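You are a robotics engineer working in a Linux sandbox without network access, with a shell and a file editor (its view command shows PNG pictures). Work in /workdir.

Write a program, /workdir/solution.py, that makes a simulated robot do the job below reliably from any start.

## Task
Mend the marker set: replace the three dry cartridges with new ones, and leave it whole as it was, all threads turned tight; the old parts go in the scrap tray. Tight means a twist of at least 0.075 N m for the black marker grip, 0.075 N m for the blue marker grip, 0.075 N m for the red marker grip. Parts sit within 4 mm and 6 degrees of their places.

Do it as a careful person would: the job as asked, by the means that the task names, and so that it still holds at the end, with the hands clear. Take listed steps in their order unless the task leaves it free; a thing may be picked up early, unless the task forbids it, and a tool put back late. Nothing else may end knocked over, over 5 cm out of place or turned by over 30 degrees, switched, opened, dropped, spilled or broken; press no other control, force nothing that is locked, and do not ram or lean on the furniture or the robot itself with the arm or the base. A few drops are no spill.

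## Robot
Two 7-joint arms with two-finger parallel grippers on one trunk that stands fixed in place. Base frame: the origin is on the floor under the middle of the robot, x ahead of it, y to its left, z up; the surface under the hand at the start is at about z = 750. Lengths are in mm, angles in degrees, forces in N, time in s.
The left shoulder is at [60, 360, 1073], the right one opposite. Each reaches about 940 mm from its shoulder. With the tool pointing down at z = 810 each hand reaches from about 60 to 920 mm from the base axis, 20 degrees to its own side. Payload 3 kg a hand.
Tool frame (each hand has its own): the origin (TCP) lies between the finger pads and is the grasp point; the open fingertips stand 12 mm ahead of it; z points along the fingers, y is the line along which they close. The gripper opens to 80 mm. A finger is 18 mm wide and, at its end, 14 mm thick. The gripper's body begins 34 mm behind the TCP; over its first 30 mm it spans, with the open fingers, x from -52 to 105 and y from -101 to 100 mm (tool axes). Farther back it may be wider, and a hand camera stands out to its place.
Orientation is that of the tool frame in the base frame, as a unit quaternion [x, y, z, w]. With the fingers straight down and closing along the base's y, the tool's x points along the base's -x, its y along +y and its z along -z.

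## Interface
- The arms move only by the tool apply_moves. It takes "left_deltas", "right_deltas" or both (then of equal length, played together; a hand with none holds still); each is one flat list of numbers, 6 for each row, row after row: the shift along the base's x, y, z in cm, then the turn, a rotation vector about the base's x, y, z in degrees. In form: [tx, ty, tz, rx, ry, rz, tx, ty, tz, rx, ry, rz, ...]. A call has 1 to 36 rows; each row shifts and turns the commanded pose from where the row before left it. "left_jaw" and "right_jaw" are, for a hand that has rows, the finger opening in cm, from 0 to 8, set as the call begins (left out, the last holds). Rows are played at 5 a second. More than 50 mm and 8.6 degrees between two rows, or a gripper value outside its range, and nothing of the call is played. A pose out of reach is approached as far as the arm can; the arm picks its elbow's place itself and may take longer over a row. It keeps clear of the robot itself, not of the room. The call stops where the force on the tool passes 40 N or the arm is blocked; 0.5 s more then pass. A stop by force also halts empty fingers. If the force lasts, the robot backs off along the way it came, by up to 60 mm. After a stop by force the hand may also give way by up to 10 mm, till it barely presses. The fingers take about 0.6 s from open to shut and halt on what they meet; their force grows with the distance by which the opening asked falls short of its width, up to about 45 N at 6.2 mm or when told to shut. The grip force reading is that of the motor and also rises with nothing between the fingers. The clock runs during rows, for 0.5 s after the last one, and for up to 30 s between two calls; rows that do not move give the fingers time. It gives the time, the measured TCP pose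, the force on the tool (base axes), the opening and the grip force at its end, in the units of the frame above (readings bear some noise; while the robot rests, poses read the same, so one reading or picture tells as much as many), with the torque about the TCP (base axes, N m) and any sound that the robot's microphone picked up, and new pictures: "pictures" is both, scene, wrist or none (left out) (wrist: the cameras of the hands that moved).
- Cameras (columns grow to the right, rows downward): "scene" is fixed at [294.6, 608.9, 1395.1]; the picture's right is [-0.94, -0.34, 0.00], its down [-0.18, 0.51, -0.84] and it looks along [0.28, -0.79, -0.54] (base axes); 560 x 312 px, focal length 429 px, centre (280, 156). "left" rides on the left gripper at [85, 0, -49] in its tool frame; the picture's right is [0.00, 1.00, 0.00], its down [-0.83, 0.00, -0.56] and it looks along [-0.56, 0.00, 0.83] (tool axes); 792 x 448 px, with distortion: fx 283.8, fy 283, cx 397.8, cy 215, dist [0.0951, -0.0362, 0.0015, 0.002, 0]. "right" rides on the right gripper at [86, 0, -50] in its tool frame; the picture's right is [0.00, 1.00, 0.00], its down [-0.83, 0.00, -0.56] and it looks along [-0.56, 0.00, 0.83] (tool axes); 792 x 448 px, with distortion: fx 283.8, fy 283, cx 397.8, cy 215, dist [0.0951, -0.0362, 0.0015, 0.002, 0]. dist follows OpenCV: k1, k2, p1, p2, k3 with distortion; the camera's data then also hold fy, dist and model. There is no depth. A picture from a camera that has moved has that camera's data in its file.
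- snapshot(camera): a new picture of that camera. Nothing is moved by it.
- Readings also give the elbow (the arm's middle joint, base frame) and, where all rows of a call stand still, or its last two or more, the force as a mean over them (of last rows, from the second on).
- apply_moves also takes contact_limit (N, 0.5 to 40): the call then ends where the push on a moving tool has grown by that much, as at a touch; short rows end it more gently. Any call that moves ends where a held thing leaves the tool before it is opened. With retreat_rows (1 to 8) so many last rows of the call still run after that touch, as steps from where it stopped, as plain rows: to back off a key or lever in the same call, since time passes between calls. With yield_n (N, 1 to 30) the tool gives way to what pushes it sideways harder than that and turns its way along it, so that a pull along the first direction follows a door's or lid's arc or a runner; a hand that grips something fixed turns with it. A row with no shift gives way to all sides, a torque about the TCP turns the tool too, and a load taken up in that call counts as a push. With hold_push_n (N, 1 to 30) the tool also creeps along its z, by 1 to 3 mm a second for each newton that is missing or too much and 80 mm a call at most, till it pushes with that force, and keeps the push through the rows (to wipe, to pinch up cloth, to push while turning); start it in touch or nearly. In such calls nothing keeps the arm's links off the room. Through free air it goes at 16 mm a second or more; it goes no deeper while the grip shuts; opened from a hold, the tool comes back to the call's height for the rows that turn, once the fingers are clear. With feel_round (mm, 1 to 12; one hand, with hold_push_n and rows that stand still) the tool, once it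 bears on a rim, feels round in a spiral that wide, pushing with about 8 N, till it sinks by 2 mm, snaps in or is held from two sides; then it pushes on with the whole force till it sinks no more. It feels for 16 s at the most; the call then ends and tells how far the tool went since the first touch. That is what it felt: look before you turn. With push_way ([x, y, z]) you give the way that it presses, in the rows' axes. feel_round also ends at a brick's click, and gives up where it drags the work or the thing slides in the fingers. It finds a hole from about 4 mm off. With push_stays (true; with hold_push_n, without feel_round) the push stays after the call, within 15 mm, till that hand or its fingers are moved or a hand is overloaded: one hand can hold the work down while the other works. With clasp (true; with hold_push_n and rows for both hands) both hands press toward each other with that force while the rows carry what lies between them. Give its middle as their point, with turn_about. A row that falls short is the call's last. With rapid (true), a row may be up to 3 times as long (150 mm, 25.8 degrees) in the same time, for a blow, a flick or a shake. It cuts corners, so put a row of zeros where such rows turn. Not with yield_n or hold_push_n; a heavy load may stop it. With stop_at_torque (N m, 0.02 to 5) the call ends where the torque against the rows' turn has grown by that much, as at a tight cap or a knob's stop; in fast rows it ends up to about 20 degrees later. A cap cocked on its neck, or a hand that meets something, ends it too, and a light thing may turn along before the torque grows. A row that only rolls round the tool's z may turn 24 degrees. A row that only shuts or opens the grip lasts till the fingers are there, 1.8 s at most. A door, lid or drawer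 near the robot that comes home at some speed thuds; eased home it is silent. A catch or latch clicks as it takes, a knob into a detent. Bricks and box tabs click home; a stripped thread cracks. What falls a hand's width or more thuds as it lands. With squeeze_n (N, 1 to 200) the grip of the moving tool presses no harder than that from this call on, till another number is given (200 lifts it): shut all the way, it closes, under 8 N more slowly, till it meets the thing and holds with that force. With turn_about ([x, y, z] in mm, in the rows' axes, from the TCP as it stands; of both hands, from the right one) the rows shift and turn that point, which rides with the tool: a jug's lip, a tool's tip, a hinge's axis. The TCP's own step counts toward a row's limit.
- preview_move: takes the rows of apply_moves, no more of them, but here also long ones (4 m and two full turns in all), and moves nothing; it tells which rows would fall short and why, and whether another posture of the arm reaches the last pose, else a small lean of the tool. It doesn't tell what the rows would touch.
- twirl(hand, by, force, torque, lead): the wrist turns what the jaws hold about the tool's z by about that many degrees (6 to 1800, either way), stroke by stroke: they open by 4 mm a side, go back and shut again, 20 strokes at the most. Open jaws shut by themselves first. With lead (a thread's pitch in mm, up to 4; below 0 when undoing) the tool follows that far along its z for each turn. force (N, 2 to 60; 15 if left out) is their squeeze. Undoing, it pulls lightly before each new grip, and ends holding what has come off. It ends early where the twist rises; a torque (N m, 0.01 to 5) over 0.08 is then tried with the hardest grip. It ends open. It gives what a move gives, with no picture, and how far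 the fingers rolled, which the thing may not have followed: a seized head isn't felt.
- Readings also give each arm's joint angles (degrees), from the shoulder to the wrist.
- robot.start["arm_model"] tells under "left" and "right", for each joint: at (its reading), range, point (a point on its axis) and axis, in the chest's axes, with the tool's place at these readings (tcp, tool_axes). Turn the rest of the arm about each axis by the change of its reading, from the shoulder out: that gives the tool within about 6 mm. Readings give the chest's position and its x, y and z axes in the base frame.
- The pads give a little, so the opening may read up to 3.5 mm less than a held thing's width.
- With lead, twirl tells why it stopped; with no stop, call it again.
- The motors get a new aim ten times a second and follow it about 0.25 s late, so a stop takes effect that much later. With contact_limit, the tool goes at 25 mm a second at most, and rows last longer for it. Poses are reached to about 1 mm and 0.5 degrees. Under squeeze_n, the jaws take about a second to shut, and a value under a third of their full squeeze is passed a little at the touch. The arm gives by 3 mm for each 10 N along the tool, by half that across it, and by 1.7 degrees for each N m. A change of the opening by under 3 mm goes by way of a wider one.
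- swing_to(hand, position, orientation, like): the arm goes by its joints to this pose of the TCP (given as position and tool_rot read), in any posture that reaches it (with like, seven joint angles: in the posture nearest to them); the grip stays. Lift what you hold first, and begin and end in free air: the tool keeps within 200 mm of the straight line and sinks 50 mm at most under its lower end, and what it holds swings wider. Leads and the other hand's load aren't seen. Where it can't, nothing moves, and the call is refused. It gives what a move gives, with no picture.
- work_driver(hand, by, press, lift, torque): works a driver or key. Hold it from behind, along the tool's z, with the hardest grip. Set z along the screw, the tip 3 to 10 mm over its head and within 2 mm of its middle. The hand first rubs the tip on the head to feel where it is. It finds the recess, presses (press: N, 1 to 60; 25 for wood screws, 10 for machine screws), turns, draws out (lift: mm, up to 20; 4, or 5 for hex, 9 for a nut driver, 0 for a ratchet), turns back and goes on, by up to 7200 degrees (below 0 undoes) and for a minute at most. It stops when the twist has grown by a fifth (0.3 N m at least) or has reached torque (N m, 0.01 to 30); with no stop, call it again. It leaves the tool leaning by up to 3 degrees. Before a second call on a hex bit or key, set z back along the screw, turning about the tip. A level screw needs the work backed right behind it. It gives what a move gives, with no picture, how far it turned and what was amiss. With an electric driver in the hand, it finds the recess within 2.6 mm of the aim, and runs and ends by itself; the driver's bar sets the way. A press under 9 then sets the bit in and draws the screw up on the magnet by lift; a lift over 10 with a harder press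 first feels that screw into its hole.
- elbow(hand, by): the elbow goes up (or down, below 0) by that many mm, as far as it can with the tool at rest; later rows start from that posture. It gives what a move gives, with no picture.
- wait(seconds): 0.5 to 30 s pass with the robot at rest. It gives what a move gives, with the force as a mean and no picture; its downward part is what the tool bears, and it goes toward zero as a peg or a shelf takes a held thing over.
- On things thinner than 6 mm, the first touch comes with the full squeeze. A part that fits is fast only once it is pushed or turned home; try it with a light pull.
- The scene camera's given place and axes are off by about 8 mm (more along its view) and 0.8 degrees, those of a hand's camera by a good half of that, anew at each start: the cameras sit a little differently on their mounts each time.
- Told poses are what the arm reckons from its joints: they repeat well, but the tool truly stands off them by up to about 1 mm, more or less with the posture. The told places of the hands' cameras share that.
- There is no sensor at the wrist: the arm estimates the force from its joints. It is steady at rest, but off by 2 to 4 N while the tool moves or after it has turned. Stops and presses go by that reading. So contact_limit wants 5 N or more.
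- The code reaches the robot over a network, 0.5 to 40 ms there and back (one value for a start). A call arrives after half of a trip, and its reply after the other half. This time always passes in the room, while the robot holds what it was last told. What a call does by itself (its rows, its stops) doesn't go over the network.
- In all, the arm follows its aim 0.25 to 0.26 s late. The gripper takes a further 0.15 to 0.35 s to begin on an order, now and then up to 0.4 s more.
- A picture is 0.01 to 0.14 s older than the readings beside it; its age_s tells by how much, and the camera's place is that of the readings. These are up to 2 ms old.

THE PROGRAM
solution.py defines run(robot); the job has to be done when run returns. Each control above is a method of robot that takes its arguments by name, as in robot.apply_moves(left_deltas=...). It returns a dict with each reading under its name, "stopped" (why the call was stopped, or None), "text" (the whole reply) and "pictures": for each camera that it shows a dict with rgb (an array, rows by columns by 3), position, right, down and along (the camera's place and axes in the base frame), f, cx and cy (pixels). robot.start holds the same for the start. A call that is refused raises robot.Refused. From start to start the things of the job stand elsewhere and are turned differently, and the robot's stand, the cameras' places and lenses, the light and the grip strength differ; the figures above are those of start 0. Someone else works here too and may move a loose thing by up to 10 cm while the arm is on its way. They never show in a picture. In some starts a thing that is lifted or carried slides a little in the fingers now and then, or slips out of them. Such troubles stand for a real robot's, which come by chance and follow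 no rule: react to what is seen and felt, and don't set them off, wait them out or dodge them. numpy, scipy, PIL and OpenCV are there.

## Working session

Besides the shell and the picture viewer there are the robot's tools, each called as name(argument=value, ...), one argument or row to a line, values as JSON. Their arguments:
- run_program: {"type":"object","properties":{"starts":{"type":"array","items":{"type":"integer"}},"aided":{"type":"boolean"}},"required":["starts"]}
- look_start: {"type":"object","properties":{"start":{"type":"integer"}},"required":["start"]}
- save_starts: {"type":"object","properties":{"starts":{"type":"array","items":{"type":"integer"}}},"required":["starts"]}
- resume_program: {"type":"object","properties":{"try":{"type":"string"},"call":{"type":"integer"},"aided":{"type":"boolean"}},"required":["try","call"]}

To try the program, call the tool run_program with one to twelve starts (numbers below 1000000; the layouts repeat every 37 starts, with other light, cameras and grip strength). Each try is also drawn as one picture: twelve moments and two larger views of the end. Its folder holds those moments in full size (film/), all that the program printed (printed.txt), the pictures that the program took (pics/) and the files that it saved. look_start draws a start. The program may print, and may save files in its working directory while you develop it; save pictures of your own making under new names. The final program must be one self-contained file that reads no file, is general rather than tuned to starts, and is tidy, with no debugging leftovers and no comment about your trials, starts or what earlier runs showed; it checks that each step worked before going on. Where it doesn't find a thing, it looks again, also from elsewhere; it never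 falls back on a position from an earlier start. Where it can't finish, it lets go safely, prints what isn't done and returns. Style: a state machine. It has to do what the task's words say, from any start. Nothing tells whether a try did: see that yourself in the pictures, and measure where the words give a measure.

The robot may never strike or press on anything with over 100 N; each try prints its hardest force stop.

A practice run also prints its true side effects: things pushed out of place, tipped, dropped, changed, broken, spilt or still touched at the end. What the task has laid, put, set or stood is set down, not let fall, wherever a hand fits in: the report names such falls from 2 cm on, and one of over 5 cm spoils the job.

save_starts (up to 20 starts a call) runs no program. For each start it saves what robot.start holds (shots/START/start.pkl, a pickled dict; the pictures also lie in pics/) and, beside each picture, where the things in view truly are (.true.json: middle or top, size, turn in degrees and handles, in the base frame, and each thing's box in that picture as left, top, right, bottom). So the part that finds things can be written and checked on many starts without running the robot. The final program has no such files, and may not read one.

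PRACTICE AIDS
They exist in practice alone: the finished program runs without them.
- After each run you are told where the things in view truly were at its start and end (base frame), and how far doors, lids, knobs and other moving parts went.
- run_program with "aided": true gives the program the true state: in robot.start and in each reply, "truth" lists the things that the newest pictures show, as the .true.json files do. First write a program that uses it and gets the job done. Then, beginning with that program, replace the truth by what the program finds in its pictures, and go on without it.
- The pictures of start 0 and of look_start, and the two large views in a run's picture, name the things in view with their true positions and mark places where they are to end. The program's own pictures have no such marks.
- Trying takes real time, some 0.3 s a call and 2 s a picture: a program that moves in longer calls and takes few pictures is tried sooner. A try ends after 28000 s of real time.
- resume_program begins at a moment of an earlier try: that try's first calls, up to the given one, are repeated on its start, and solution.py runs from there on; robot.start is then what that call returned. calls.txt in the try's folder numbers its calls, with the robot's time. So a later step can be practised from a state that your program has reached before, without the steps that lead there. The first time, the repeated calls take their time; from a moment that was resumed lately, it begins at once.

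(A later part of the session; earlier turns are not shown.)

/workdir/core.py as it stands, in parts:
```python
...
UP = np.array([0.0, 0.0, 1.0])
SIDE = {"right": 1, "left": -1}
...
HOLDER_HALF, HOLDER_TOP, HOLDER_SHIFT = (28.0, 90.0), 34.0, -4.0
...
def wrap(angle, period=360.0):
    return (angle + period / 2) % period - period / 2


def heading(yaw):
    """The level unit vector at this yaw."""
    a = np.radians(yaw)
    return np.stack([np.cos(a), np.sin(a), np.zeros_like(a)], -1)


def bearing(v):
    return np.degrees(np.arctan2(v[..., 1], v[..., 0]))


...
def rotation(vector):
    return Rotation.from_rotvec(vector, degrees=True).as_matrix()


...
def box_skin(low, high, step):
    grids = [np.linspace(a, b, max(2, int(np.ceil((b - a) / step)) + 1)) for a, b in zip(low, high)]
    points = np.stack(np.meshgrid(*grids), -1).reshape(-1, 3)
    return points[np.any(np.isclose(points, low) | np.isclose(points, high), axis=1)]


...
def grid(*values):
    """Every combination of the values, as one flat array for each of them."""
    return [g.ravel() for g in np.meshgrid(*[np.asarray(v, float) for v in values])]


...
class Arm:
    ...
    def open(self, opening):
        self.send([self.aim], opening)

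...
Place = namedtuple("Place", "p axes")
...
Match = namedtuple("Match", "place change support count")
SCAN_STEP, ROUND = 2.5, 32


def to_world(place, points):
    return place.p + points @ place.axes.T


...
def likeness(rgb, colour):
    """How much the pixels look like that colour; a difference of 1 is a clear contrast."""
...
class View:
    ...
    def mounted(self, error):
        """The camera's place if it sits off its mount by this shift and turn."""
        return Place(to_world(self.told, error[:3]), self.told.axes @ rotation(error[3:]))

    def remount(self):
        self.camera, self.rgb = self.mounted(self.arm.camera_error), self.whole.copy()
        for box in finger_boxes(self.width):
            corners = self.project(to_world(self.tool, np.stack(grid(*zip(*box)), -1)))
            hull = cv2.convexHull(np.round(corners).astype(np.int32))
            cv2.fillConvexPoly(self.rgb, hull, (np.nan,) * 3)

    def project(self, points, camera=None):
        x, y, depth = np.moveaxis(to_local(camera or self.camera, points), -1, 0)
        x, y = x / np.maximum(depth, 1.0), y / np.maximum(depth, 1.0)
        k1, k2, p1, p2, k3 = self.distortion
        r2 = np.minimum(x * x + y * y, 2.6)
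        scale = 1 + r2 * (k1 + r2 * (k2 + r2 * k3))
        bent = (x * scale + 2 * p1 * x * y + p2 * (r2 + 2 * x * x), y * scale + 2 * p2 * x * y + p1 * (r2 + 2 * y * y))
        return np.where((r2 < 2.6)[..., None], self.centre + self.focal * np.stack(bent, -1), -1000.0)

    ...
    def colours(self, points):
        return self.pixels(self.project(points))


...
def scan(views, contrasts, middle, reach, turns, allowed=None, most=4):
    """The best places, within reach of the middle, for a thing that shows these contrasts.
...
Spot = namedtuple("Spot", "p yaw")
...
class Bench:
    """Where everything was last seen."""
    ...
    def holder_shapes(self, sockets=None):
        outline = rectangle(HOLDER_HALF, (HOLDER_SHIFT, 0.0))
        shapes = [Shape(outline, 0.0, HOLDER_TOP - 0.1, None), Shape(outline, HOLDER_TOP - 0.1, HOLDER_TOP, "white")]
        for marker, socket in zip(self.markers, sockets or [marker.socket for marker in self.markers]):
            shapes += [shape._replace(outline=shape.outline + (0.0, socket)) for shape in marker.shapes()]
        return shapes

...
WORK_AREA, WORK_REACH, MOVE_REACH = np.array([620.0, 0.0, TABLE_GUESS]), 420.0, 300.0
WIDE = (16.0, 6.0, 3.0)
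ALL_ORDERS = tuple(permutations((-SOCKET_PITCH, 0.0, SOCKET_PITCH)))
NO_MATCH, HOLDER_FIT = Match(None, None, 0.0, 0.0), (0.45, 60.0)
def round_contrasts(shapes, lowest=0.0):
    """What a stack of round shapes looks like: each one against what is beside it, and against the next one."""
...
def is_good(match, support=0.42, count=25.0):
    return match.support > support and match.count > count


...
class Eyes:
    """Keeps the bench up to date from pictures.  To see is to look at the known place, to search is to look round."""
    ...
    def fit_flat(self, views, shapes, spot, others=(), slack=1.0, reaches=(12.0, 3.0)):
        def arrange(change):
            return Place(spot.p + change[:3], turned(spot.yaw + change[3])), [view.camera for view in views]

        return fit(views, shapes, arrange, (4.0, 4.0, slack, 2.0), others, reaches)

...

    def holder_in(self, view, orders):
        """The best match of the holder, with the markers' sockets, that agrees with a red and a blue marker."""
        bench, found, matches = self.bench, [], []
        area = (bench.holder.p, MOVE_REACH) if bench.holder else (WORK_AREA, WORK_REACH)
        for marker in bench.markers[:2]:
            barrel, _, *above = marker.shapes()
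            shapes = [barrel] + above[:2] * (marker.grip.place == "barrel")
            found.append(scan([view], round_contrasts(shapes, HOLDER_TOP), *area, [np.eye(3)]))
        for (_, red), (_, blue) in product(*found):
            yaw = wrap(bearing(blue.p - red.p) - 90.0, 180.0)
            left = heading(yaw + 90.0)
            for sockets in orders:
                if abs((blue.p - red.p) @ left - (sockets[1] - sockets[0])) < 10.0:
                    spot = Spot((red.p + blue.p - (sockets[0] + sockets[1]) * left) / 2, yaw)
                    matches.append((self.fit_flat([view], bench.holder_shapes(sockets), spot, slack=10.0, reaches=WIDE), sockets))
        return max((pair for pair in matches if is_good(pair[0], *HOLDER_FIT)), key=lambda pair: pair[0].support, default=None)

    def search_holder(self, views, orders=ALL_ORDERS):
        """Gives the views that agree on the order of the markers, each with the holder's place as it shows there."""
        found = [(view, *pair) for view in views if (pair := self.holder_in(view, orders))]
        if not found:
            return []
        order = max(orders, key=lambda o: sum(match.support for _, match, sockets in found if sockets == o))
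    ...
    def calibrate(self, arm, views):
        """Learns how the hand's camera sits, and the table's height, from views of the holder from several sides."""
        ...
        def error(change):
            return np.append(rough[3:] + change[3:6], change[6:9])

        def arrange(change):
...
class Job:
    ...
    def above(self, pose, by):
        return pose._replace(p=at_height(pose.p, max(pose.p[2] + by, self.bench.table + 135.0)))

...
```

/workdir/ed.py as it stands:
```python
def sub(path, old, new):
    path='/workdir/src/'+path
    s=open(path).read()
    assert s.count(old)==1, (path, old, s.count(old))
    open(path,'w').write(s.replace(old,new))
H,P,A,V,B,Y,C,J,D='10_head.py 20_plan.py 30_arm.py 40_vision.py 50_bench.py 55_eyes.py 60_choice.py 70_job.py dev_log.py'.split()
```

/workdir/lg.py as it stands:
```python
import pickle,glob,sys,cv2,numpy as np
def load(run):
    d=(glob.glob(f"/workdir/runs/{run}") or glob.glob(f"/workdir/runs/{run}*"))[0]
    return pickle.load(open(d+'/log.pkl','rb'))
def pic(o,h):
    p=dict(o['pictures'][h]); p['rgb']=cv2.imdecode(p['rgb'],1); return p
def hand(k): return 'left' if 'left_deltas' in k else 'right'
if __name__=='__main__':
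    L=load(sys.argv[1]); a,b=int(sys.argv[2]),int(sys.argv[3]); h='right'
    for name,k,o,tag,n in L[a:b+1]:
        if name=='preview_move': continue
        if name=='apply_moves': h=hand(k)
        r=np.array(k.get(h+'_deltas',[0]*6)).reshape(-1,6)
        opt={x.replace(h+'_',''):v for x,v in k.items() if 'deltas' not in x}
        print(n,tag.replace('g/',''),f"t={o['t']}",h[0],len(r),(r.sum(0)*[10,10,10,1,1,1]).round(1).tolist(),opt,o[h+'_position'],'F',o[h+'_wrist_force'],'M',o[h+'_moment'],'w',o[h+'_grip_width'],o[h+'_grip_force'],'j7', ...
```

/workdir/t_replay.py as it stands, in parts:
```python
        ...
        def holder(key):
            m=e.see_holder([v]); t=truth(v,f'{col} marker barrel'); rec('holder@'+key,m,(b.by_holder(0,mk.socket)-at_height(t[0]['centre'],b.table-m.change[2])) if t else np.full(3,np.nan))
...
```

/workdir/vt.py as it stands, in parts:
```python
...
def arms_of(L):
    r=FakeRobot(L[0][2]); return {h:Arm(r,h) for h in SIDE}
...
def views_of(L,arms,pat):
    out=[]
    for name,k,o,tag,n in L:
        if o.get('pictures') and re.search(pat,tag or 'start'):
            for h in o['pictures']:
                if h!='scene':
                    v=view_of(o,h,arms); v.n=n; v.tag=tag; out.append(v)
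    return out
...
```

```bash
cd /workdir && cp -r src src_022 && cat > /tmp/e1.py <<'EOF'
from ed import *
sub(Y,'''    def holder_in(self, view, orders):
        """The best match of the holder, with the markers' sockets, that agrees with a red and a blue marker."""
        bench, found, matches = self.bench, [], []
        area = (bench.holder.p, MOVE_REACH) if bench.holder else (WORK_AREA, WORK_REACH)
        for marker in bench.markers[:2]:
            barrel, _, *above = marker.shapes()
            shapes = [barrel] + above[:2] * (marker.grip.place == "barrel")
            found.append(scan([view], round_contrasts(shapes, HOLDER_TOP), *area, [np.eye(3)]))
        for (_, red), (_, blue) in product(*found):
            yaw = wrap(bearing(blue.p - red.p) - 90.0, 180.0)
            left = heading(yaw + 90.0)
            for sockets in orders:
                if abs((blue.p - red.p) @ left - (sockets[1] - sockets[0])) < 10.0:
                    spot = Spot((red.p + blue.p - (sockets[0] + sockets[1]) * left) / 2, yaw)
                    matches.append((self.fit_flat([view], bench.holder_shapes(sockets), spot, slack=10.0, reaches=WIDE), sockets))
        return max((pair for pair in matches if is_good(pair[0], *HOLDER_FIT)), key=lambda pair: pair[0].support, default=None)

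    def search_holder(self, views, orders=ALL_ORDERS):
        """Gives the views that agree on the order of the markers, each with the holder's place as it shows there."""
        found = [(view, *pair) for view in views if (pair := self.holder_in(view, orders))]
        if not found:
''','''    def holder_guesses(self, view, orders, rise):
        """Spots of the holder, with the markers' sockets, that agree with a red and a blue marker in the view."""
        bench, found = self.bench, []
        middle, reach = (bench.holder.p, MOVE_REACH) if bench.holder else (WORK_AREA, WORK_REACH)
        for marker in bench.markers[:2]:
            barrel, _, *above = marker.shapes()
            shapes = [barrel] + above[:2] * (marker.grip.place == "barrel")
            found.append(scan([view], round_contrasts(shapes, HOLDER_TOP), middle + rise * UP, reach, [np.eye(3)]))
        for (_, red), (_, blue), sockets in product(*found, orders):
            yaw = wrap(bearing(blue.p - red.p) - 90.0, 180.0)
            left = heading(yaw + 90.0)
            if abs((blue.p - red.p) @ left - (sockets[1] - sockets[0])) < 10.0:
                yield Spot((red.p + blue.p - (sockets[0] + sockets[1]) * left) / 2, yaw), sockets

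    def holder_in(self, view, orders):
        """The best match of the holder and its sockets.  To a camera that sits off its place it seems higher or lower."""
        best = NO_MATCH, None
        for rise in (0.0, -12.0, 12.0, -24.0, 24.0):
            for spot, sockets in self.holder_guesses(view, orders, rise):
                match = self.fit_flat([view], self.bench.holder_shapes(sockets), spot, slack=10.0, reaches=WIDE)
                if is_good(match, *HOLDER_FIT) and match.support > best[0].support:
                    best = match, sockets
            if best[0].support > 0.7:
                break
        return best

    def search_holder(self, views, orders=ALL_ORDERS):
        """Gives the views that agree on the order of the markers, each with the holder's place as it shows there."""
        found = [(view, match, sockets) for view in views for match, sockets in [self.holder_in(view, orders)] if sockets]
        if not found:
''')
sub(Y,'''            return np.append(rough[3:] + change[3:6], change[6:9])
''','''            return np.append(arm.camera_error[:3] + rough[3:] + change[3:6], change[6:9])
''')
EOF
python3 /tmp/e1.py && cat > t_cal3.py <<'EOF'
"""calibration under forced camera errors"""
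from vt import *
rng=np.random.default_rng(int(sys.argv[1])); scale=float(sys.argv[2])
for run in sys.argv[3:]:
    run=os.path.basename(run)
    L=load(run); S=pickle.load(open(f'runs/{run}/search.pkl','rb'))
    arms=arms_of(L); F=views_of(L,arms,'^start$'); V=views_of(L,arms,'survey'); b=Bench(); e=Eyes(b)
    want={}
    for h in SIDE:
        true=S[0][3][h] if S else None
        if true is not None and scale:
            want[h]=np.array([*rng.normal(0,2.8*1.6,2),rng.choice([-1,1])*rng.uniform(0.7,1)*scale,*rng.normal(0,0.3*1.6,3)])
            for v in F+V:
                if v.arm.name==h:
                    real=v.mounted(true); axes=real.axes@rotation(want[h][3:]).T
                    v.told=Place(real.p-axes@want[h][:3],axes); v.remount()
        else: want[h]=true if true is not None else np.zeros(6)
    t0=time.time(); f=e.search_holder(F); out=f'{run} start {len(f)} {time.time()-t0:.0f}s'
    if not f: print(out); continue
    for h in SIDE:
        vs=[v for v in V if v.arm.name==h][:4]
        if not vs: continue
        t0=time.time(); sh=e.search_holder; n=[]
        e.search_holder=lambda *a:(lambda r:(n.append(len(r)),r)[1])(sh(*a))
        ok=e.calibrate(arms[h],vs); del e.search_holder
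        d=arms[h].camera_error-want[h]
        out+=f' | {"ok" if ok else "FAIL"} {n} want {want[h][:3].round(0)} miss {np.abs(d[:3]).max():.1f} {np.abs(d[3:]).max():.2f} {time.time()-t0:.0f}s'
    print(out,f'table {b.table:.1f}',flush=True)
EOF
export OMP_NUM_THREADS=1; python3 t_cal3.py 0 0 022_start94; (python3 t_cal3.py 1 28 runs/020_* > /tmp/a.txt & python3 t_cal3.py 2 28 runs/019_* > /tmp/b.txt; wait); cat /tmp/a.txt /tmp/b.txt
```

```text
022_start94 start 2 3s | ok [2] want [0. 0. 0.] miss 18.1 0.69 12s table 748.0
020_start49 start 2 4s | ok [2] want [  2.   4. -28.] miss 0.3 0.12 11s | ok [2] want [  3.   2. -20.] miss 0.2 0.05 9s table 749.2
020_start50 start 2 8s | ok [2] want [ -1.  -2. -21.] miss 0.3 0.14 11s | ok [2] want [  0.  -1. -24.] miss 0.8 0.28 13s table 748.3
020_start51 start 2 5s | ok [4] want [-1. -2. 28.] miss 0.2 0.10 6s | FAIL [1] want [ -2.   9. -27.] miss 27.3 0.79 9s table 748.8
020_start52 start 2 2s | ok [3] want [ 1.  0. 25.] miss 0.1 0.03 5s | ok [4] want [ 0.  0. 21.] miss 0.1 0.05 3s table 748.5
020_start53 start 2 3s | ok [3] want [ -4.   3. -20.] miss 0.4 0.16 7s | ok [2] want [ -6.  -1. -20.] miss 0.2 0.10 13s table 749.2
020_start54 start 2 3s | ok [4] want [ 1. -2. 26.] miss 0.1 0.02 5s | ok [4] want [-1. -4. 25.] miss 0.2 0.08 5s table 749.3
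020_start55 start 2 3s | ok [2] want [ -7.  -0. -22.] miss 0.3 0.11 8s | ok [4] want [ 4.  3. 21.] miss 0.0 0.02 3s table 748.4
020_start56 start 1 3s | ok [3] want [ 4.  1. 22.] miss 0.3 0.18 8s | ok [2] want [  0.  -6. -25.] miss 0.2 0.07 6s table 749.3
020_start57 start 2 2s | ok [4] want [ 3.  5. 21.] miss 0.0 0.02 7s | ok [4] want [-3.  1. 26.] miss 0.1 0.03 3s table 748.9
020_start58 start 2 2s | ok [4] want [-3.  2. 25.] miss 0.0 0.02 13s | ok [4] want [  3.  11. -21.] miss 0.5 0.19 8s table 749.0
020_start59 start 2 2s | FAIL [0] want [ -2.  -2. -26.] miss 26.1 0.41 10s | ok [4] want [-1. -4. 24.] miss 0.2 0.11 5s table 749.4
020_start60 start 2 1s | FAIL [1] want [ -0.  -0. -22.] miss 22.1 0.20 9s | ok [4] want [-5.  4. 22.] miss 0.1 0.03 5s table 749.6
019_start63 start 1 4s | FAIL [1] want [  1.  -2. -20.] miss 20.4 0.86 12s | ok [4] want [ 3.  1. 25.] miss 0.2 0.08 4s table 749.6
019_start74 start 2 3s | FAIL [0] want [ -4.   2. -28.] miss 27.7 0.43 10s | ok [4] want [ 4.  1. 27.] miss 0.2 0.09 4s table 749.4
019_start78 start 2 2s | ok [4] want [ 9. -7. 20.] miss 0.1 0.10 7s | ok [3] want [  3.   1. -23.] miss 0.1 0.03 8s table 747.6
019_start79 start 2 4s | ok [2] want [ -2.   1. -27.] miss 0.2 0.07 13s | ok [4] want [-1.  6. 20.] miss 0.2 0.09 6s table 748.5
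019_start80 start 1 4s | FAIL [0] want [  1.   5. -28.] miss 27.8 1.14 9s | FAIL [1] want [ -3.   3. -21.] miss 21.1 0.31 11s table 750.0
019_start81 start 2 3s | ok [2] want [-5. -7. 25.] miss 0.1 0.05 8s | ok [3] want [ -3.   2. -24.] miss 0.3 0.30 9s table 749.1
019_start82 start 2 4s | ok [4] want [ 2.  2. 27.] miss 0.1 0.02 5s | ok [2] want [ -1.  -4. -21.] miss 0.4 0.15 8s table 749.3
019_start83 start 2 3s | ok [4] want [ 6. -3. 23.] miss 0.0 0.02 7s | ok [2] want [ -3.  -3. -22.] miss 0.5 0.34 9s table 748.6
019_start84 start 2 3s | ok [3] want [ 4.  3. 24.] miss 0.2 0.13 6s | ok [3] want [  4.  -4. -27.] miss 0.3 0.09 10s table 748.8
019_start85 start 2 3s | ok [4] want [-4.  8. 22.] miss 0.2 0.10 4s | ok [2] want [  3.   4. -24.] miss 0.4 0.24 9s table 748.6
019_start86 start 2 2s | ok [3] want [-3. -0. 26.] miss 0.1 0.04 7s | ok [4] want [ 9. -0. 27.] miss 0.2 0.10 4s table 747.8
019_start87 start 2 2s | ok [4] want [-2.  2. 28.] miss 0.0 0.01 5s | ok [3] want [  5.  -6. -20.] miss 0.4 0.04 5s table 747.9
```

```bash
cd /workdir && cat > t_94.py <<'EOF'
from vt import *
L=load('022_start94'); arms=arms_of(L); F=views_of(L,arms,'^start$'); V=views_of(L,arms,'survey'); b=Bench(); e=Eyes(b)
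f=e.search_holder(F); print(b.holder,[(v.arm.name,m.support,m.place.p) for v,m in f])
close=[v for v in V if v.arm.name=='right'][:4]
for v in close:
  for rise in (0,-12,-24):
    for marker in b.markers[:2]:
        barrel,_,*above=marker.shapes()
        r=scan([v],round_contrasts([barrel]+above[:2],HOLDER_TOP),b.holder.p+rise*UP,MOVE_REACH,[np.eye(3)])
        print(v.n,rise,marker.colour,[(round(s,2),p.p[:2].round()) for s,p in r])
    for spot,sockets in e.holder_guesses(v,ALL_ORDERS,rise):
        m=e.fit_flat([v],b.holder_shapes(sockets),spot,slack=10.,reaches=WIDE)
        print('     ',spot.p.round(),round(spot.yaw),sockets,round(m.support,2),round(m.count),m.place.p.round(1))
EOF
OMP_NUM_THREADS=1 python3 t_94.py
```

```text
Spot(p=array([626.01,  -3.48, 750.  ]), yaw=np.float64(-0.3522268919534661)) [('right', 0.8133820923711064, array([638.07,  -5.25, 734.75])), ('left', 0.8306273343545046, array([626.01,  -3.48, 747.55]))]
5 0 red [(0.37, array([521.,  47.])), (0.31, array([576.,   9.])), (0.31, array([719.,  57.])), (0.29, array([544.,  14.]))]
5 0 blue [(0.44, array([636.,   2.])), (0.44, array([624.,  -1.])), (0.41, array([611.,  -8.])), (0.37, array([539., -21.]))]
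      [579.  24. 750.] 69 (58.0, -58.0, 0.0) 0.21 424 [573.8  16.2 752.7]
      [572.  23. 750.] 65 (58.0, -58.0, 0.0) 0.2 418 [572.1  15.8 754.2]
      [577.   9. 750.] 83 (0.0, -58.0, 58.0) 0.22 341 [577.1   3.5 747.8]
      [635.   2. 750.] 83 (58.0, 0.0, -58.0) 0.26 242 [633.9  -4.7 748.2]
      [571.  10. 750.] 78 (0.0, -58.0, 58.0) 0.21 382 [572.7   8.5 752. ]
      [628.  -2. 750.] 78 (58.0, 0.0, -58.0) 0.22 280 [628.6  -7.1 752.2]
      [580.  12. 750.] -51 (0.0, -58.0, 58.0) 0.13 446 [579.7  13.1 742.5]
      [535. -24. 750.] -51 (58.0, 0.0, -58.0) 0.12 386 [532.8 -23.3 744.8]
      [671.  28. 750.] -59 (58.0, -58.0, 0.0) 0.35 184 [675.4  22.3 753.8]
      [665.  24. 750.] -59 (58.0, -58.0, 0.0) 0.26 211 [666.3  23.  749.6]
5 -12 red [(0.4, array([534.,  59.])), (0.31, array([746.,  67.])), (0.29, array([589.,  14.])), (0.28, array([534.,  72.]))]
5 -12 blue [(0.44, array([644.,   4.])), (0.43, array([626.,  -1.])), (0.43, array([629., -13.])), (0.42, array([659.,   7.]))]
      [589.  32. 738.] 63 (58.0, -58.0, 0.0) 0.09 436 [585.1  30.6 739.3]
      [580.  29. 738.] 57 (58.0, -58.0, 0.0) 0.12 411 [580.2  27.1 734.6]
      [581.  23. 738.] 53 (58.0, -58.0, 0.0) 0.12 414 [581.2  27.2 733.6]
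      [695.  35. 738.] -59 (58.0, -58.0, 0.0) 0.33 178 [697.5  28.4 738.3]
      [702.  37. 738.] -56 (58.0, -58.0, 0.0) 0.34 186 [701.4  32.4 734.6]
      [587.  14. 738.] 80 (0.0, -58.0, 58.0) 0.25 375 [585.7   5.6 742. ]
      [645.   4. 738.] 80 (58.0, 0.0, -58.0) 0.26 242 [638.8  -4.3 745.2]
      [585.  17. 738.] 55 (0.0, -58.0, 58.0) 0.12 410 [584.2  24.1 730.7]
      [632. -16. 738.] 55 (58.0, 0.0, -58.0) 0.11 298 [628.  -13.6 738. ]
      [580.  35. 738.] 52 (58.0, -58.0, 0.0) 0.08 426 [580.4  35.5 738.8]
5 -24 red [(0.35, array([549.,  72.])), (0.31, array([776.,  77.])), (0.3, array([656.,  39.])), (0.29, array([546.,  84.]))]
5 -24 blue [(0.45, array([659.,   7.])), (0.43, array([646.,   4.])), (0.39, array([649., -11.])), (0.39, array([681.,  14.]))]
      [597.  38. 726.] 55 (58.0, -58.0, 0.0) 0.14 405 [599.4  30.2 722.6]
      [729.  45. 726.] -57 (58.0, -58.0, 0.0) 0.33 173 [728.1  37.1 717.6]
      [657.  43. 726.] -9 (0.0, -58.0, 58.0) 0.12 324 [654.3  40.7 727.2]
      [648. -15. 726.] -9 (58.0, 0.0, -58.0) 0.14 242 [646.9 -15.6 724.2]
8 0 red [(0.55, array([661.,  22.])), (0.44, array([744.,  64.])), (0.44, array([624., -56.])), (0.36, array([581., -53.]))]
8 0 blue [(0.63, array([624., -16.])), (0.58, array([626.,  -3.])), (0.46, array([741., 112.])), (0.46, array([729., 102.]))]
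      [663.  23. 750.] -45 (0.0, -58.0, 58.0) 0.24 412 [671.7  29.2 740.5]
      [622. -18. 750.] -45 (58.0, 0.0, -58.0) 0.19 487 [627.3 -11.6 742.1]
      [701.  67. 750.] -42 (-58.0, 58.0, 0.0) 0.21 281 [704.6  63.6 754.5]
      [626.  -1. 750.] -3 (-58.0, 0.0, 58.0) 0.15 384 [624.7  -7.  760. ]
      [623. -59. 750.] -3 (0.0, 58.0, -58.0) 0.18 298 [620.4 -64.3 764.7]
      [624. -16. 750.] -49 (-58.0, 0.0, 58.0) 0.29 460 [636.5  -9.  735.3]
      [581. -54. 750.] -49 (0.0, 58.0, -58.0) 0.2 470 [588.9 -49.4 738.8]
      [623.  -7. 750.] -42 (-58.0, 0.0, 58.0) 0.21 468 [625.9 -11.4 756.3]
      [584. -50. 750.] -42 (0.0, 58.0, -58.0) 0.22 480 [588.1 -50.4 749.2]
8 -12 red [(0.55, array([671.,  27.])), (0.45, array([761.,  72.])), (0.44, array([629., -58.])), (0.36, array([684.,  29.]))]
8 -12 blue [(0.63, array([629., -18.])), (0.59, array([631.,  -6.])), (0.46, array([761., 119.])), (0.45, array([744., 114.]))]
      [670.  25. 738.] -43 (0.0, -58.0, 58.0) 0.41 388 [679.8  33.2 733.1]
      [630. -17. 738.] -43 (58.0, 0.0, -58.0) 0.29 453 [639.1  -8.  733. ]
      [674.  29. 738.] -51 (0.0, -58.0, 58.0) 0.39 352 [684.   28.4 733.1]
      [628.  -8. 738.] -51 (58.0, 0.0, -58.0) 0.32 441 [639.4  -7.9 732.5]
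      [707.  70. 738.] -40 (-58.0, 58.0, 0.0) 0.17 303 [709.6  62.9 738.3]
      [631.  -3. 738.] -3 (-58.0, 0.0, 58.0) 0.8 343 [639.6  -8.  732.4]
      [628. -61. 738.] -3 (0.0, 58.0, -58.0) 0.61 251 [636.9 -66.7 736.1]
      [681.  28. 738.] -56 (0.0, -58.0, 58.0) 0.41 343 [687.5  25.5 731.9]
      [633.  -5. 738.] -56 (58.0, 0.0, -58.0) 0.33 428 [639.4  -7.9 732.5]
      [722.  74. 738.] -41 (-58.0, 58.0, 0.0) 0.18 260 [726.2  75.2 741.7]
8 -24 red [(0.54, array([684.,  32.])), (0.45, array([779.,  82.])), (0.45, array([671.,  27.])), (0.44, array([636., -58.]))]
8 -24 blue [(0.64, array([636., -13.])), (0.59, array([639.,  -1.])), (0.46, array([761., 127.])), (0.46, array([779., 132.]))]
      [681.  29. 726.] -47 (0.0, -58.0, 58.0) 0.38 361 [682.8  31.5 731.9]
      [639. -11. 726.] -47 (58.0, 0.0, -58.0) 0.32 423 [640.9  -7.3 730.7]
      [685.  32. 726.] -54 (0.0, -58.0, 58.0) 0.39 344 [685.5  28.5 731.6]
      [637.  -2. 726.] -54 (58.0, 0.0, -58.0) 0.32 425 [641.2  -7.3 730.4]
      [722.  79. 726.] -39 (-58.0, 58.0, 0.0) 0.2 282 [727.2  78.7 723. ]
      [759. 131. 726.] 21 (-58.0, 0.0, 58.0) 0.17 215 [761.8 129.3 725.1]
      [780.  77. 726.] 21 (0.0, 58.0, -58.0) 0.18 257 [783.2  75.7 723.9]
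      [779. 136. 726.] 0 (-58.0, 0.0, 58.0) 0.11 198 [777.  138.5 727.4]
      [779.  78. 726.] 0 (0.0, 58.0, -58.0) 0.22 257 [780.8  73.  728.4]
      [673.  28. 726.] -41 (0.0, -58.0, 58.0) 0.16 383 [676.9  31.4 720.8]
      [634. -15. 726.] -41 (58.0, 0.0, -58.0) 0.18 458 [633.5  -9.9 729.7]
      [639.  -1. 726.] -2 (-58.0, 0.0, 58.0) 0.82 337 [639.7  -8.  732.4]
      [636. -59. 726.] -2 (0.0, 58.0, -58.0) 0.66 243 [639.7 -66.  732.7]
11 0 red [(0.49, array([739.,  72.])), (0.47, array([684.,   4.])), (0.39, array([654.,  79.])), (0.38, array([611., -58.]))]
11 0 blue [(0.37, array([671.,  24.])), (0.36, array([694.,   4.])), (0.34, array([654.,  82.])), (0.33, array([711.,  89.]))]
      [653.  79. 750.] 18 (0.0, -58.0, 58.0) 0.16 254 [650.5  80.3 757.2]
      [671.  24. 750.] 18 (58.0, 0.0, -58.0) 0.22 237 [668.8  28.2 752.3]
      [711.  89. 750.] -80 (-58.0, 0.0, 58.0) 0.17 234 [707.8  88.9 753.8]
      [654.  79. 750.] -80 (0.0, 58.0, -58.0) 0.14 205 [650.4  80.7 753.9]
11 -12 red [(0.49, array([751.,  87.])), (0.43, array([694.,  14.])), (0.4, array([681.,   4.])), (0.39, array([656.,  94.]))]
11 -12 blue [(0.42, array([671.,  27.])), (0.38, array([681.,  42.])), (0.34, array([659.,  97.])), (0.33, array([696.,  42.]))]
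      [656.  94. 738.] 25 (0.0, -58.0, 58.0) 0.2 283 [654.5  93.1 755.1]
      [681.  42. 738.] 25 (58.0, 0.0, -58.0) 0.22 298 [680.3  38.  747.6]
      [658.  91. 738.] 37 (0.0, -58.0, 58.0) 0.18 201 [657.3  92.2 729.2]
      [694.  45. 738.] 37 (58.0, 0.0, -58.0) 0.12 269 [690.4  44.6 738.9]
11 -24 red [(0.49, array([761., 102.])), (0.47, array([774., 107.])), (0.45, array([701.,  24.])), (0.4, array([661., 109.]))]
11 -24 blue [(0.42, array([681.,  39.])), (0.41, array([691.,  54.])), (0.34, array([661., 112.])), (0.34, array([729., 114.]))]
      [727.  73. 726.] -54 (58.0, -58.0, 0.0) 0.3 139 [721.4  76.9 733.7]
      [717. 109. 726.] 87 (-58.0, 58.0, 0.0) 0.21 233 [717.9 111.9 735.2]
      [662. 107. 726.] 29 (0.0, -58.0, 58.0) 0.13 251 [658.1 108.8 733.3]
      [690.  56. 726.] 29 (58.0, 0.0, -58.0) 0.16 269 [689.1  55.8 729.1]
      [724. 114. 726.] -86 (-58.0, 0.0, 58.0) 0.15 209 [719.5 114.1 719.3]
      [666. 109. 726.] -86 (0.0, 58.0, -58.0) 0.2 163 [660.4 109.3 719.4]
15 0 red [(0.5, array([629., -63.])), (0.28, array([596., -88.])), (0.27, array([ 581., -183.])), (0.26, array([611., -73.]))]
15 0 blue [(0.41, array([629., -16.])), (0.26, array([ 596., -171.])), (0.26, array([ 584., -183.])), (0.25, array([ 659., -116.]))]
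      [ 612. -117.  750.] -17 (58.0, -58.0, 0.0) 0.17 481 [ 604.8 -121.5  738. ]
      [629. -65. 750.] 30 (0.0, -58.0, 58.0) 0.17 387 [624.5 -64.3 747.4]
      [ 658. -115.  750.] 30 (58.0, 0.0, -58.0) 0.19 363 [ 652.3 -114.8  742.1]
      [628. -17. 750.] -17 (-58.0, 0.0, 58.0) 0.2 369 [620.1 -14.3 730.3]
      [611. -72. 750.] -17 (0.0, 58.0, -58.0) 0.13 526 [611. -71. 745.]
      [ 597. -128.  750.] -14 (58.0, -58.0, 0.0) 0.13 503 [ 600.5 -124.1  755.5]
      [613. -75. 750.] 48 (0.0, -58.0, 58.0) 0.12 338 [616.6 -68.5 745.1]
      [ 656. -114.  750.] 48 (58.0, 0.0, -58.0) 0.14 347 [ 658.1 -108.8  747.8]
15 -12 red [(0.45, array([626., -63.])), (0.29, array([591., -91.])), (0.28, array([609., -76.])), (0.27, array([ 576., -196.]))]
15 -12 blue [(0.42, array([626., -13.])), (0.26, array([ 574., -196.])), (0.25, array([571.,  82.])), (0.25, array([ 659., -126.]))]
      [626.  -9. 738.] 0 (-58.0, 0.0, 58.0) 0.67 364 [616.1 -10.3 732.5]
      [626. -67. 738.] 0 (0.0, 58.0, -58.0) 0.45 472 [616.7 -68.2 733.4]
      [ 582. -143.  738.] -9 (58.0, -58.0, 0.0) 0.07 481 [ 582.8 -141.4  737.8]
      [625. -17. 738.] -16 (-58.0, 0.0, 58.0) 0.33 354 [620.3 -14.  717.5]
      [609. -73. 738.] -16 (0.0, 58.0, -58.0) 0.15 476 [608.7 -71.3 729.8]
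      [ 591. -136.  738.] -16 (58.0, -58.0, 0.0) 0.11 483 [ 596.8 -124.   745.5]
      [ 617. -161.  738.] -50 (-58.0, 58.0, 0.0) 0.07 376 [ 615.8 -162.2  735.7]
15 -24 red [(0.42, array([624., -66.])), (0.28, array([609., -78.])), (0.26, array([ 566., -208.])), (0.26, array([636., -56.]))]
15 -24 blue [(0.4, array([624., -13.])), (0.26, array([ 566., -208.])), (0.25, array([566.,  92.])), (0.25, array([ 659., -131.]))]
      [624. -11. 726.] 0 (-58.0, 0.0, 58.0) 0.63 363 [616.2 -10.1 733.5]
      [624. -69. 726.] 0 (0.0, 58.0, -58.0) 0.45 476 [616.5 -68.1 733.4]
      [623. -18. 726.] -13 (-58.0, 0.0, 58.0) 0.32 356 [620.3 -14.  717.5]
      [609. -74. 726.] -13 (0.0, 58.0, -58.0) 0.25 446 [611.4 -70.9 718.8]
      [ 612. -170.  726.] -50 (-58.0, 58.0, 0.0) 0.06 362 [ 614.6 -170.7  726. ]
```

```bash
cd /workdir && cat > t_94.py <<'EOF'
from vt import *
L=load('022_start94'); arms=arms_of(L); F=views_of(L,arms,'^start$'); V=views_of(L,arms,'survey'); b=Bench(); e=Eyes(b)
f=e.search_holder(F)
close=[v for v in V if v.arm.name=='right'][:4]
v=close[0]
m=e.fit_flat([v],b.holder_shapes(),b.holder,slack=10.,reaches=WIDE); print(m.place.p,m.support)
marker=b.markers[0]
barrel,_,*above=marker.shapes()
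C=round_contrasts([barrel]+above[:2],HOLDER_TOP)
p=to_world(m.place,np.array([0,-58.,0]))
im=v.raw[:,:,::-1].copy(); im=cv2.resize(im,None,fx=2,fy=2)
for col,a,c in C:
    q=np.array([p+a,p+c]); L2=likeness(v.colours(q),col); print(col,a,c.round(),L2.round(2),v.colours(q).round().tolist())
    for x in v.project(q): cv2.circle(im,tuple((2*x).round().astype(int)),2,(0,255,0),-1)
im[np.isnan(cv2.resize(v.rgb,None,fx=2,fy=2)[...,0]),1]+=60
cv2.imwrite('v/a.png',im)
print(scan([v],C,p,15,[np.eye(3)]))
EOF
OMP_NUM_THREADS=1 python3 t_94.py
```

```text
[642.46  -5.01 742.46] 0.7649412593660011
red [ 0.    0.   47.13] [21.  0. 47.] [nan nan] [[nan, nan, nan], [nan, nan, nan]]
red [ 0.    0.   47.13] [ 0. 21. 47.] [nan nan] [[nan, nan, nan], [nan, nan, nan]]
red [ 0.    0.   47.13] [-21.   0.  47.] [nan nan] [[nan, nan, nan], [nan, nan, nan]]
red [ 0.    0.   47.13] [ -0. -21.  47.] [nan nan] [[nan, nan, nan], [nan, nan, nan]]
red [ 0.    0.   60.27] [21.  0. 60.] [nan nan] [[nan, nan, nan], [nan, nan, nan]]
red [ 0.    0.   60.27] [ 0. 21. 60.] [nan nan] [[nan, nan, nan], [nan, nan, nan]]
red [ 0.    0.   60.27] [-21.   0.  60.] [nan nan] [[nan, nan, nan], [nan, nan, nan]]
red [ 0.    0.   60.27] [ -0. -21.  60.] [nan nan] [[nan, nan, nan], [nan, nan, nan]]
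white [ 0.  0. 85.] [20.  0. 85.] [nan nan] [[nan, nan, nan], [nan, nan, nan]]
white [ 0.  0. 85.] [ 0. 20. 85.] [nan nan] [[nan, nan, nan], [nan, nan, nan]]
white [ 0.  0. 85.] [-20.   0.  85.] [nan nan] [[nan, nan, nan], [nan, nan, nan]]
white [ 0.  0. 85.] [ -0. -20.  85.] [nan nan] [[nan, nan, nan], [nan, nan, nan]]
white [ 0.   0.  96.2] [20.  0. 96.] [nan nan] [[nan, nan, nan], [nan, nan, nan]]
white [ 0.   0.  96.2] [ 0. 20. 96.] [nan nan] [[nan, nan, nan], [nan, nan, nan]]
white [ 0.   0.  96.2] [-20.   0.  96.] [nan nan] [[nan, nan, nan], [nan, nan, nan]]
white [ 0.   0.  96.2] [ -0. -20.  96.] [nan nan] [[nan, nan, nan], [nan, nan, nan]]
red [  0.     0.   121.07] [ 17.   0. 121.] [nan nan] [[nan, nan, nan], [nan, nan, nan]]
red [  0.     0.   121.07] [  0.  17. 121.] [nan nan] [[nan, nan, nan], [nan, nan, nan]]
red [  0.     0.   121.07] [-17.   0. 121.] [nan nan] [[nan, nan, nan], [nan, nan, nan]]
red [  0.     0.   121.07] [ -0. -17. 121.] [nan nan] [[nan, nan, nan], [nan, nan, nan]]
red [  0.     0.   132.23] [ 17.   0. 132.] [nan nan] [[nan, nan, nan], [nan, nan, nan]]
red [  0.     0.   132.23] [  0.  17. 132.] [nan nan] [[nan, nan, nan], [nan, nan, nan]]
red [  0.     0.   132.23] [-17.   0. 132.] [nan nan] [[nan, nan, nan], [nan, nan, nan]]
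red [  0.     0.   132.23] [ -0. -17. 132.] [nan nan] [[nan, nan, nan], [nan, nan, nan]]
red [ 0.    0.   60.27] [ 0.  0. 85.] [nan nan] [[nan, nan, nan], [nan, nan, nan]]
white [ 0.  0. 85.] [ 0.  0. 60.] [nan nan] [[nan, nan, nan], [nan, nan, nan]]
red [ 0.    0.   60.27] [ 0.  0. 85.] [nan nan] [[nan, nan, nan], [nan, nan, nan]]
white [ 0.  0. 85.] [ 0.  0. 60.] [nan nan] [[nan, nan, nan], [nan, nan, nan]]
red [ 0.    0.   60.27] [ 0.  0. 85.] [nan nan] [[nan, nan, nan], [nan, nan, nan]]
white [ 0.  0. 85.] [ 0.  0. 60.] [nan nan] [[nan, nan, nan], [nan, nan, nan]]
white [ 0.   0.  96.2] [  0.   0. 121.] [nan nan] [[nan, nan, nan], [nan, nan, nan]]
red [  0.     0.   121.07] [ 0.  0. 96.] [nan nan] [[nan, nan, nan], [nan, nan, nan]]
white [ 0.   0.  96.2] [  0.   0. 121.] [nan nan] [[nan, nan, nan], [nan, nan, nan]]
red [  0.     0.   121.07] [ 0.  0. 96.] [nan nan] [[nan, nan, nan], [nan, nan, nan]]
white [ 0.   0.  96.2] [  0.   0. 121.] [nan nan] [[nan, nan, nan], [nan, nan, nan]]
red [  0.     0.   121.07] [ 0.  0. 96.] [nan nan] [[nan, nan, nan], [nan, nan, nan]]
[(0.057929687201976776, Place(p=array([626.89, -50.51, 742.46]), axes=array([[1., 0., 0.],
       [0., 1., 0.],
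       [0., 0., 1.]]))), (0.0, Place(p=array([626.89, -78.01, 742.46]), axes=array([[1., 0., 0.],
       [0., 1., 0.],
       [0., 0., 1.]]))), (0.0, Place(p=array([626.89, -65.51, 742.46]), axes=array([[1., 0., 0.],
       [0., 1., 0.],
       [0., 0., 1.]]))), (0.0, Place(p=array([639.39, -78.01, 742.46]), axes=array([[1., 0., 0.],
       [0., 1., 0.],
       [0., 0., 1.]])))]
```

View /workdir/v/a.png

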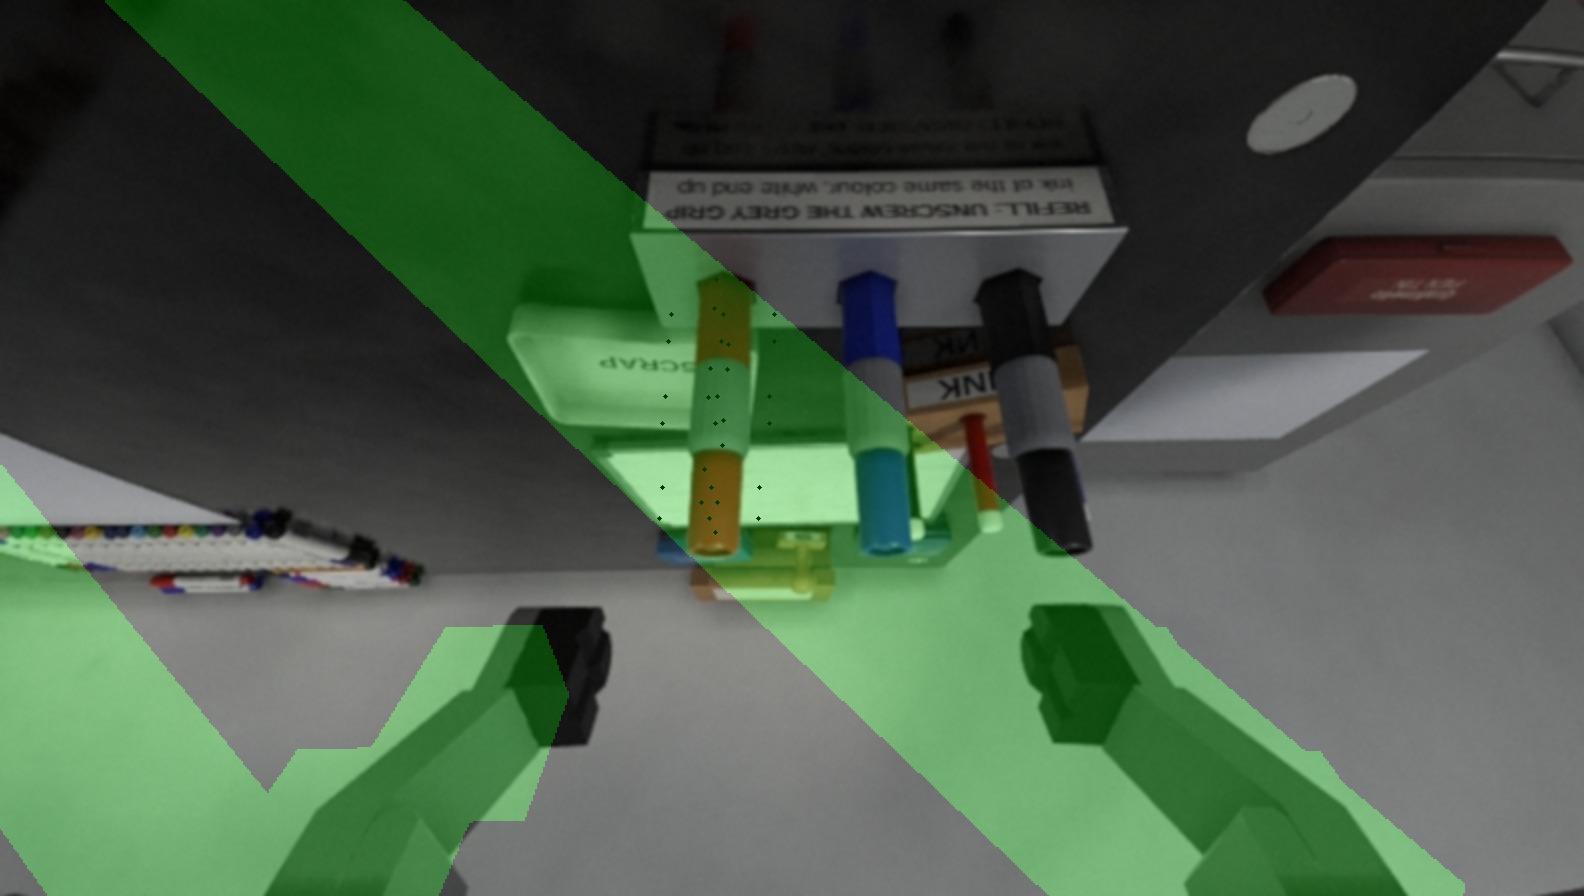

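```bash
cd /workdir && cat > /tmp/e1.py <<'EOF'
from ed import *
sub(V,'''            corners = self.project(to_world(self.tool, np.stack(grid(*zip(*box)), -1)))
            hull = cv2.convexHull(np.round(corners).astype(np.int32))
            cv2.fillConvexPoly(self.rgb, hull, (np.nan,) * 3)
''','''            skin = self.project(to_world(self.tool, box_skin(*box, 5.0)))
            skin = np.round(skin[skin[:, 0] > OUT_OF_VIEW]).astype(np.int32)
            if len(skin):
                cv2.fillConvexPoly(self.rgb, cv2.convexHull(skin), (np.nan,) * 3)
''')
sub(V,'''np.stack(bent, -1), -1000.0)''','''np.stack(bent, -1), OUT_OF_VIEW)''')
sub(V,'''SCAN_STEP, ROUND = 2.5, 32
''','''SCAN_STEP, ROUND, OUT_OF_VIEW = 2.5, 32, -1000.0
''')
EOF
python3 /tmp/e1.py
export OMP_NUM_THREADS=1; python3 t_cal3.py 0 0 022_start94; (python3 t_cal3.py 1 28 runs/020_* > /tmp/a.txt & python3 t_cal3.py 2 28 runs/019_* > /tmp/b.txt; wait); cat /tmp/a.txt /tmp/b.txt
```

```text
022_start94 start 2 2s | ok [4] want [0. 0. 0.] miss 17.8 0.59 10s table 747.8
020_start49 start 2 4s | ok [4] want [  2.   4. -28.] miss 0.1 0.08 8s | ok [4] want [  3.   2. -20.] miss 0.1 0.08 7s table 749.3
020_start50 start 2 8s | ok [4] want [ -1.  -2. -21.] miss 0.0 0.02 5s | ok [4] want [  0.  -1. -24.] miss 0.3 0.10 9s table 748.2
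020_start51 start 2 5s | ok [4] want [-1. -2. 28.] miss 0.2 0.09 7s | ok [4] want [ -2.   9. -27.] miss 0.0 0.06 10s table 748.8
020_start52 start 2 2s | ok [3] want [ 1.  0. 25.] miss 0.1 0.03 5s | ok [4] want [ 0.  0. 21.] miss 0.1 0.05 3s table 748.5
020_start53 start 2 3s | ok [4] want [ -4.   3. -20.] miss 0.1 0.03 5s | ok [4] want [ -6.  -1. -20.] miss 0.1 0.02 6s table 749.2
020_start54 start 2 3s | ok [4] want [ 1. -2. 26.] miss 0.1 0.02 6s | ok [4] want [-1. -4. 25.] miss 0.2 0.08 6s table 749.3
020_start55 start 2 3s | ok [4] want [ -7.  -0. -22.] miss 0.1 0.06 6s | ok [4] want [ 4.  3. 21.] miss 0.1 0.02 5s table 748.4
020_start56 start 1 4s | ok [3] want [ 4.  1. 22.] miss 0.3 0.18 8s | ok [4] want [  0.  -6. -25.] miss 0.2 0.09 5s table 749.4
020_start57 start 2 2s | ok [4] want [ 3.  5. 21.] miss 0.0 0.02 8s | ok [4] want [-3.  1. 26.] miss 0.1 0.03 3s table 748.9
020_start58 start 2 2s | ok [4] want [-3.  2. 25.] miss 0.0 0.01 16s | ok [4] want [  3.  11. -21.] miss 0.4 0.18 10s table 749.0
020_start59 start 2 2s | ok [3] want [ -2.  -2. -26.] miss 0.2 0.12 7s | ok [4] want [-1. -4. 24.] miss 0.2 0.11 6s table 748.7
020_start60 start 2 2s | ok [4] want [ -0.  -0. -22.] miss 0.0 0.02 6s | ok [4] want [-5.  4. 22.] miss 0.0 0.03 6s table 749.1
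019_start63 start 2 3s | ok [3] want [  1.  -2. -20.] miss 0.1 0.05 9s | ok [4] want [ 3.  1. 25.] miss 0.2 0.08 5s table 749.8
019_start74 start 2 3s | ok [3] want [ -4.   2. -28.] miss 0.1 0.02 8s | ok [4] want [ 4.  1. 27.] miss 0.2 0.10 5s table 748.9
019_start78 start 2 3s | ok [4] want [ 9. -7. 20.] miss 0.1 0.10 7s | ok [3] want [  3.   1. -23.] miss 0.1 0.04 7s table 747.6
019_start79 start 2 4s | ok [3] want [ -2.   1. -27.] miss 0.1 0.05 9s | ok [4] want [-1.  6. 20.] miss 0.2 0.09 7s table 748.5
019_start80 start 2 2s | ok [4] want [  1.   5. -28.] miss 0.2 0.10 8s | ok [4] want [ -3.   3. -21.] miss 0.1 0.05 5s table 748.5
019_start81 start 2 2s | ok [2] want [-5. -7. 25.] miss 0.1 0.05 7s | ok [4] want [ -3.   2. -24.] miss 0.2 0.11 7s table 749.2
019_start82 start 2 2s | ok [4] want [ 2.  2. 27.] miss 0.1 0.02 5s | ok [4] want [ -1.  -4. -21.] miss 0.2 0.06 5s table 749.4
019_start83 start 2 3s | ok [4] want [ 6. -3. 23.] miss 0.0 0.02 8s | ok [4] want [ -3.  -3. -22.] miss 0.2 0.09 12s table 748.7
019_start84 start 2 2s | ok [3] want [ 4.  3. 24.] miss 0.2 0.13 6s | ok [4] want [  4.  -4. -27.] miss 0.1 0.02 8s table 748.8
019_start85 start 2 3s | ok [4] want [-4.  8. 22.] miss 0.2 0.09 6s | ok [4] want [  3.   4. -24.] miss 0.1 0.02 8s table 748.8
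019_start86 start 2 3s | ok [3] want [-3. -0. 26.] miss 0.1 0.04 9s | ok [4] want [ 9. -0. 27.] miss 0.2 0.10 5s table 747.8
019_start87 start 2 2s | ok [4] want [-2.  2. 28.] miss 0.0 0.01 5s | ok [4] want [  5.  -6. -20.] miss 0.1 0.04 5s table 748.1
```

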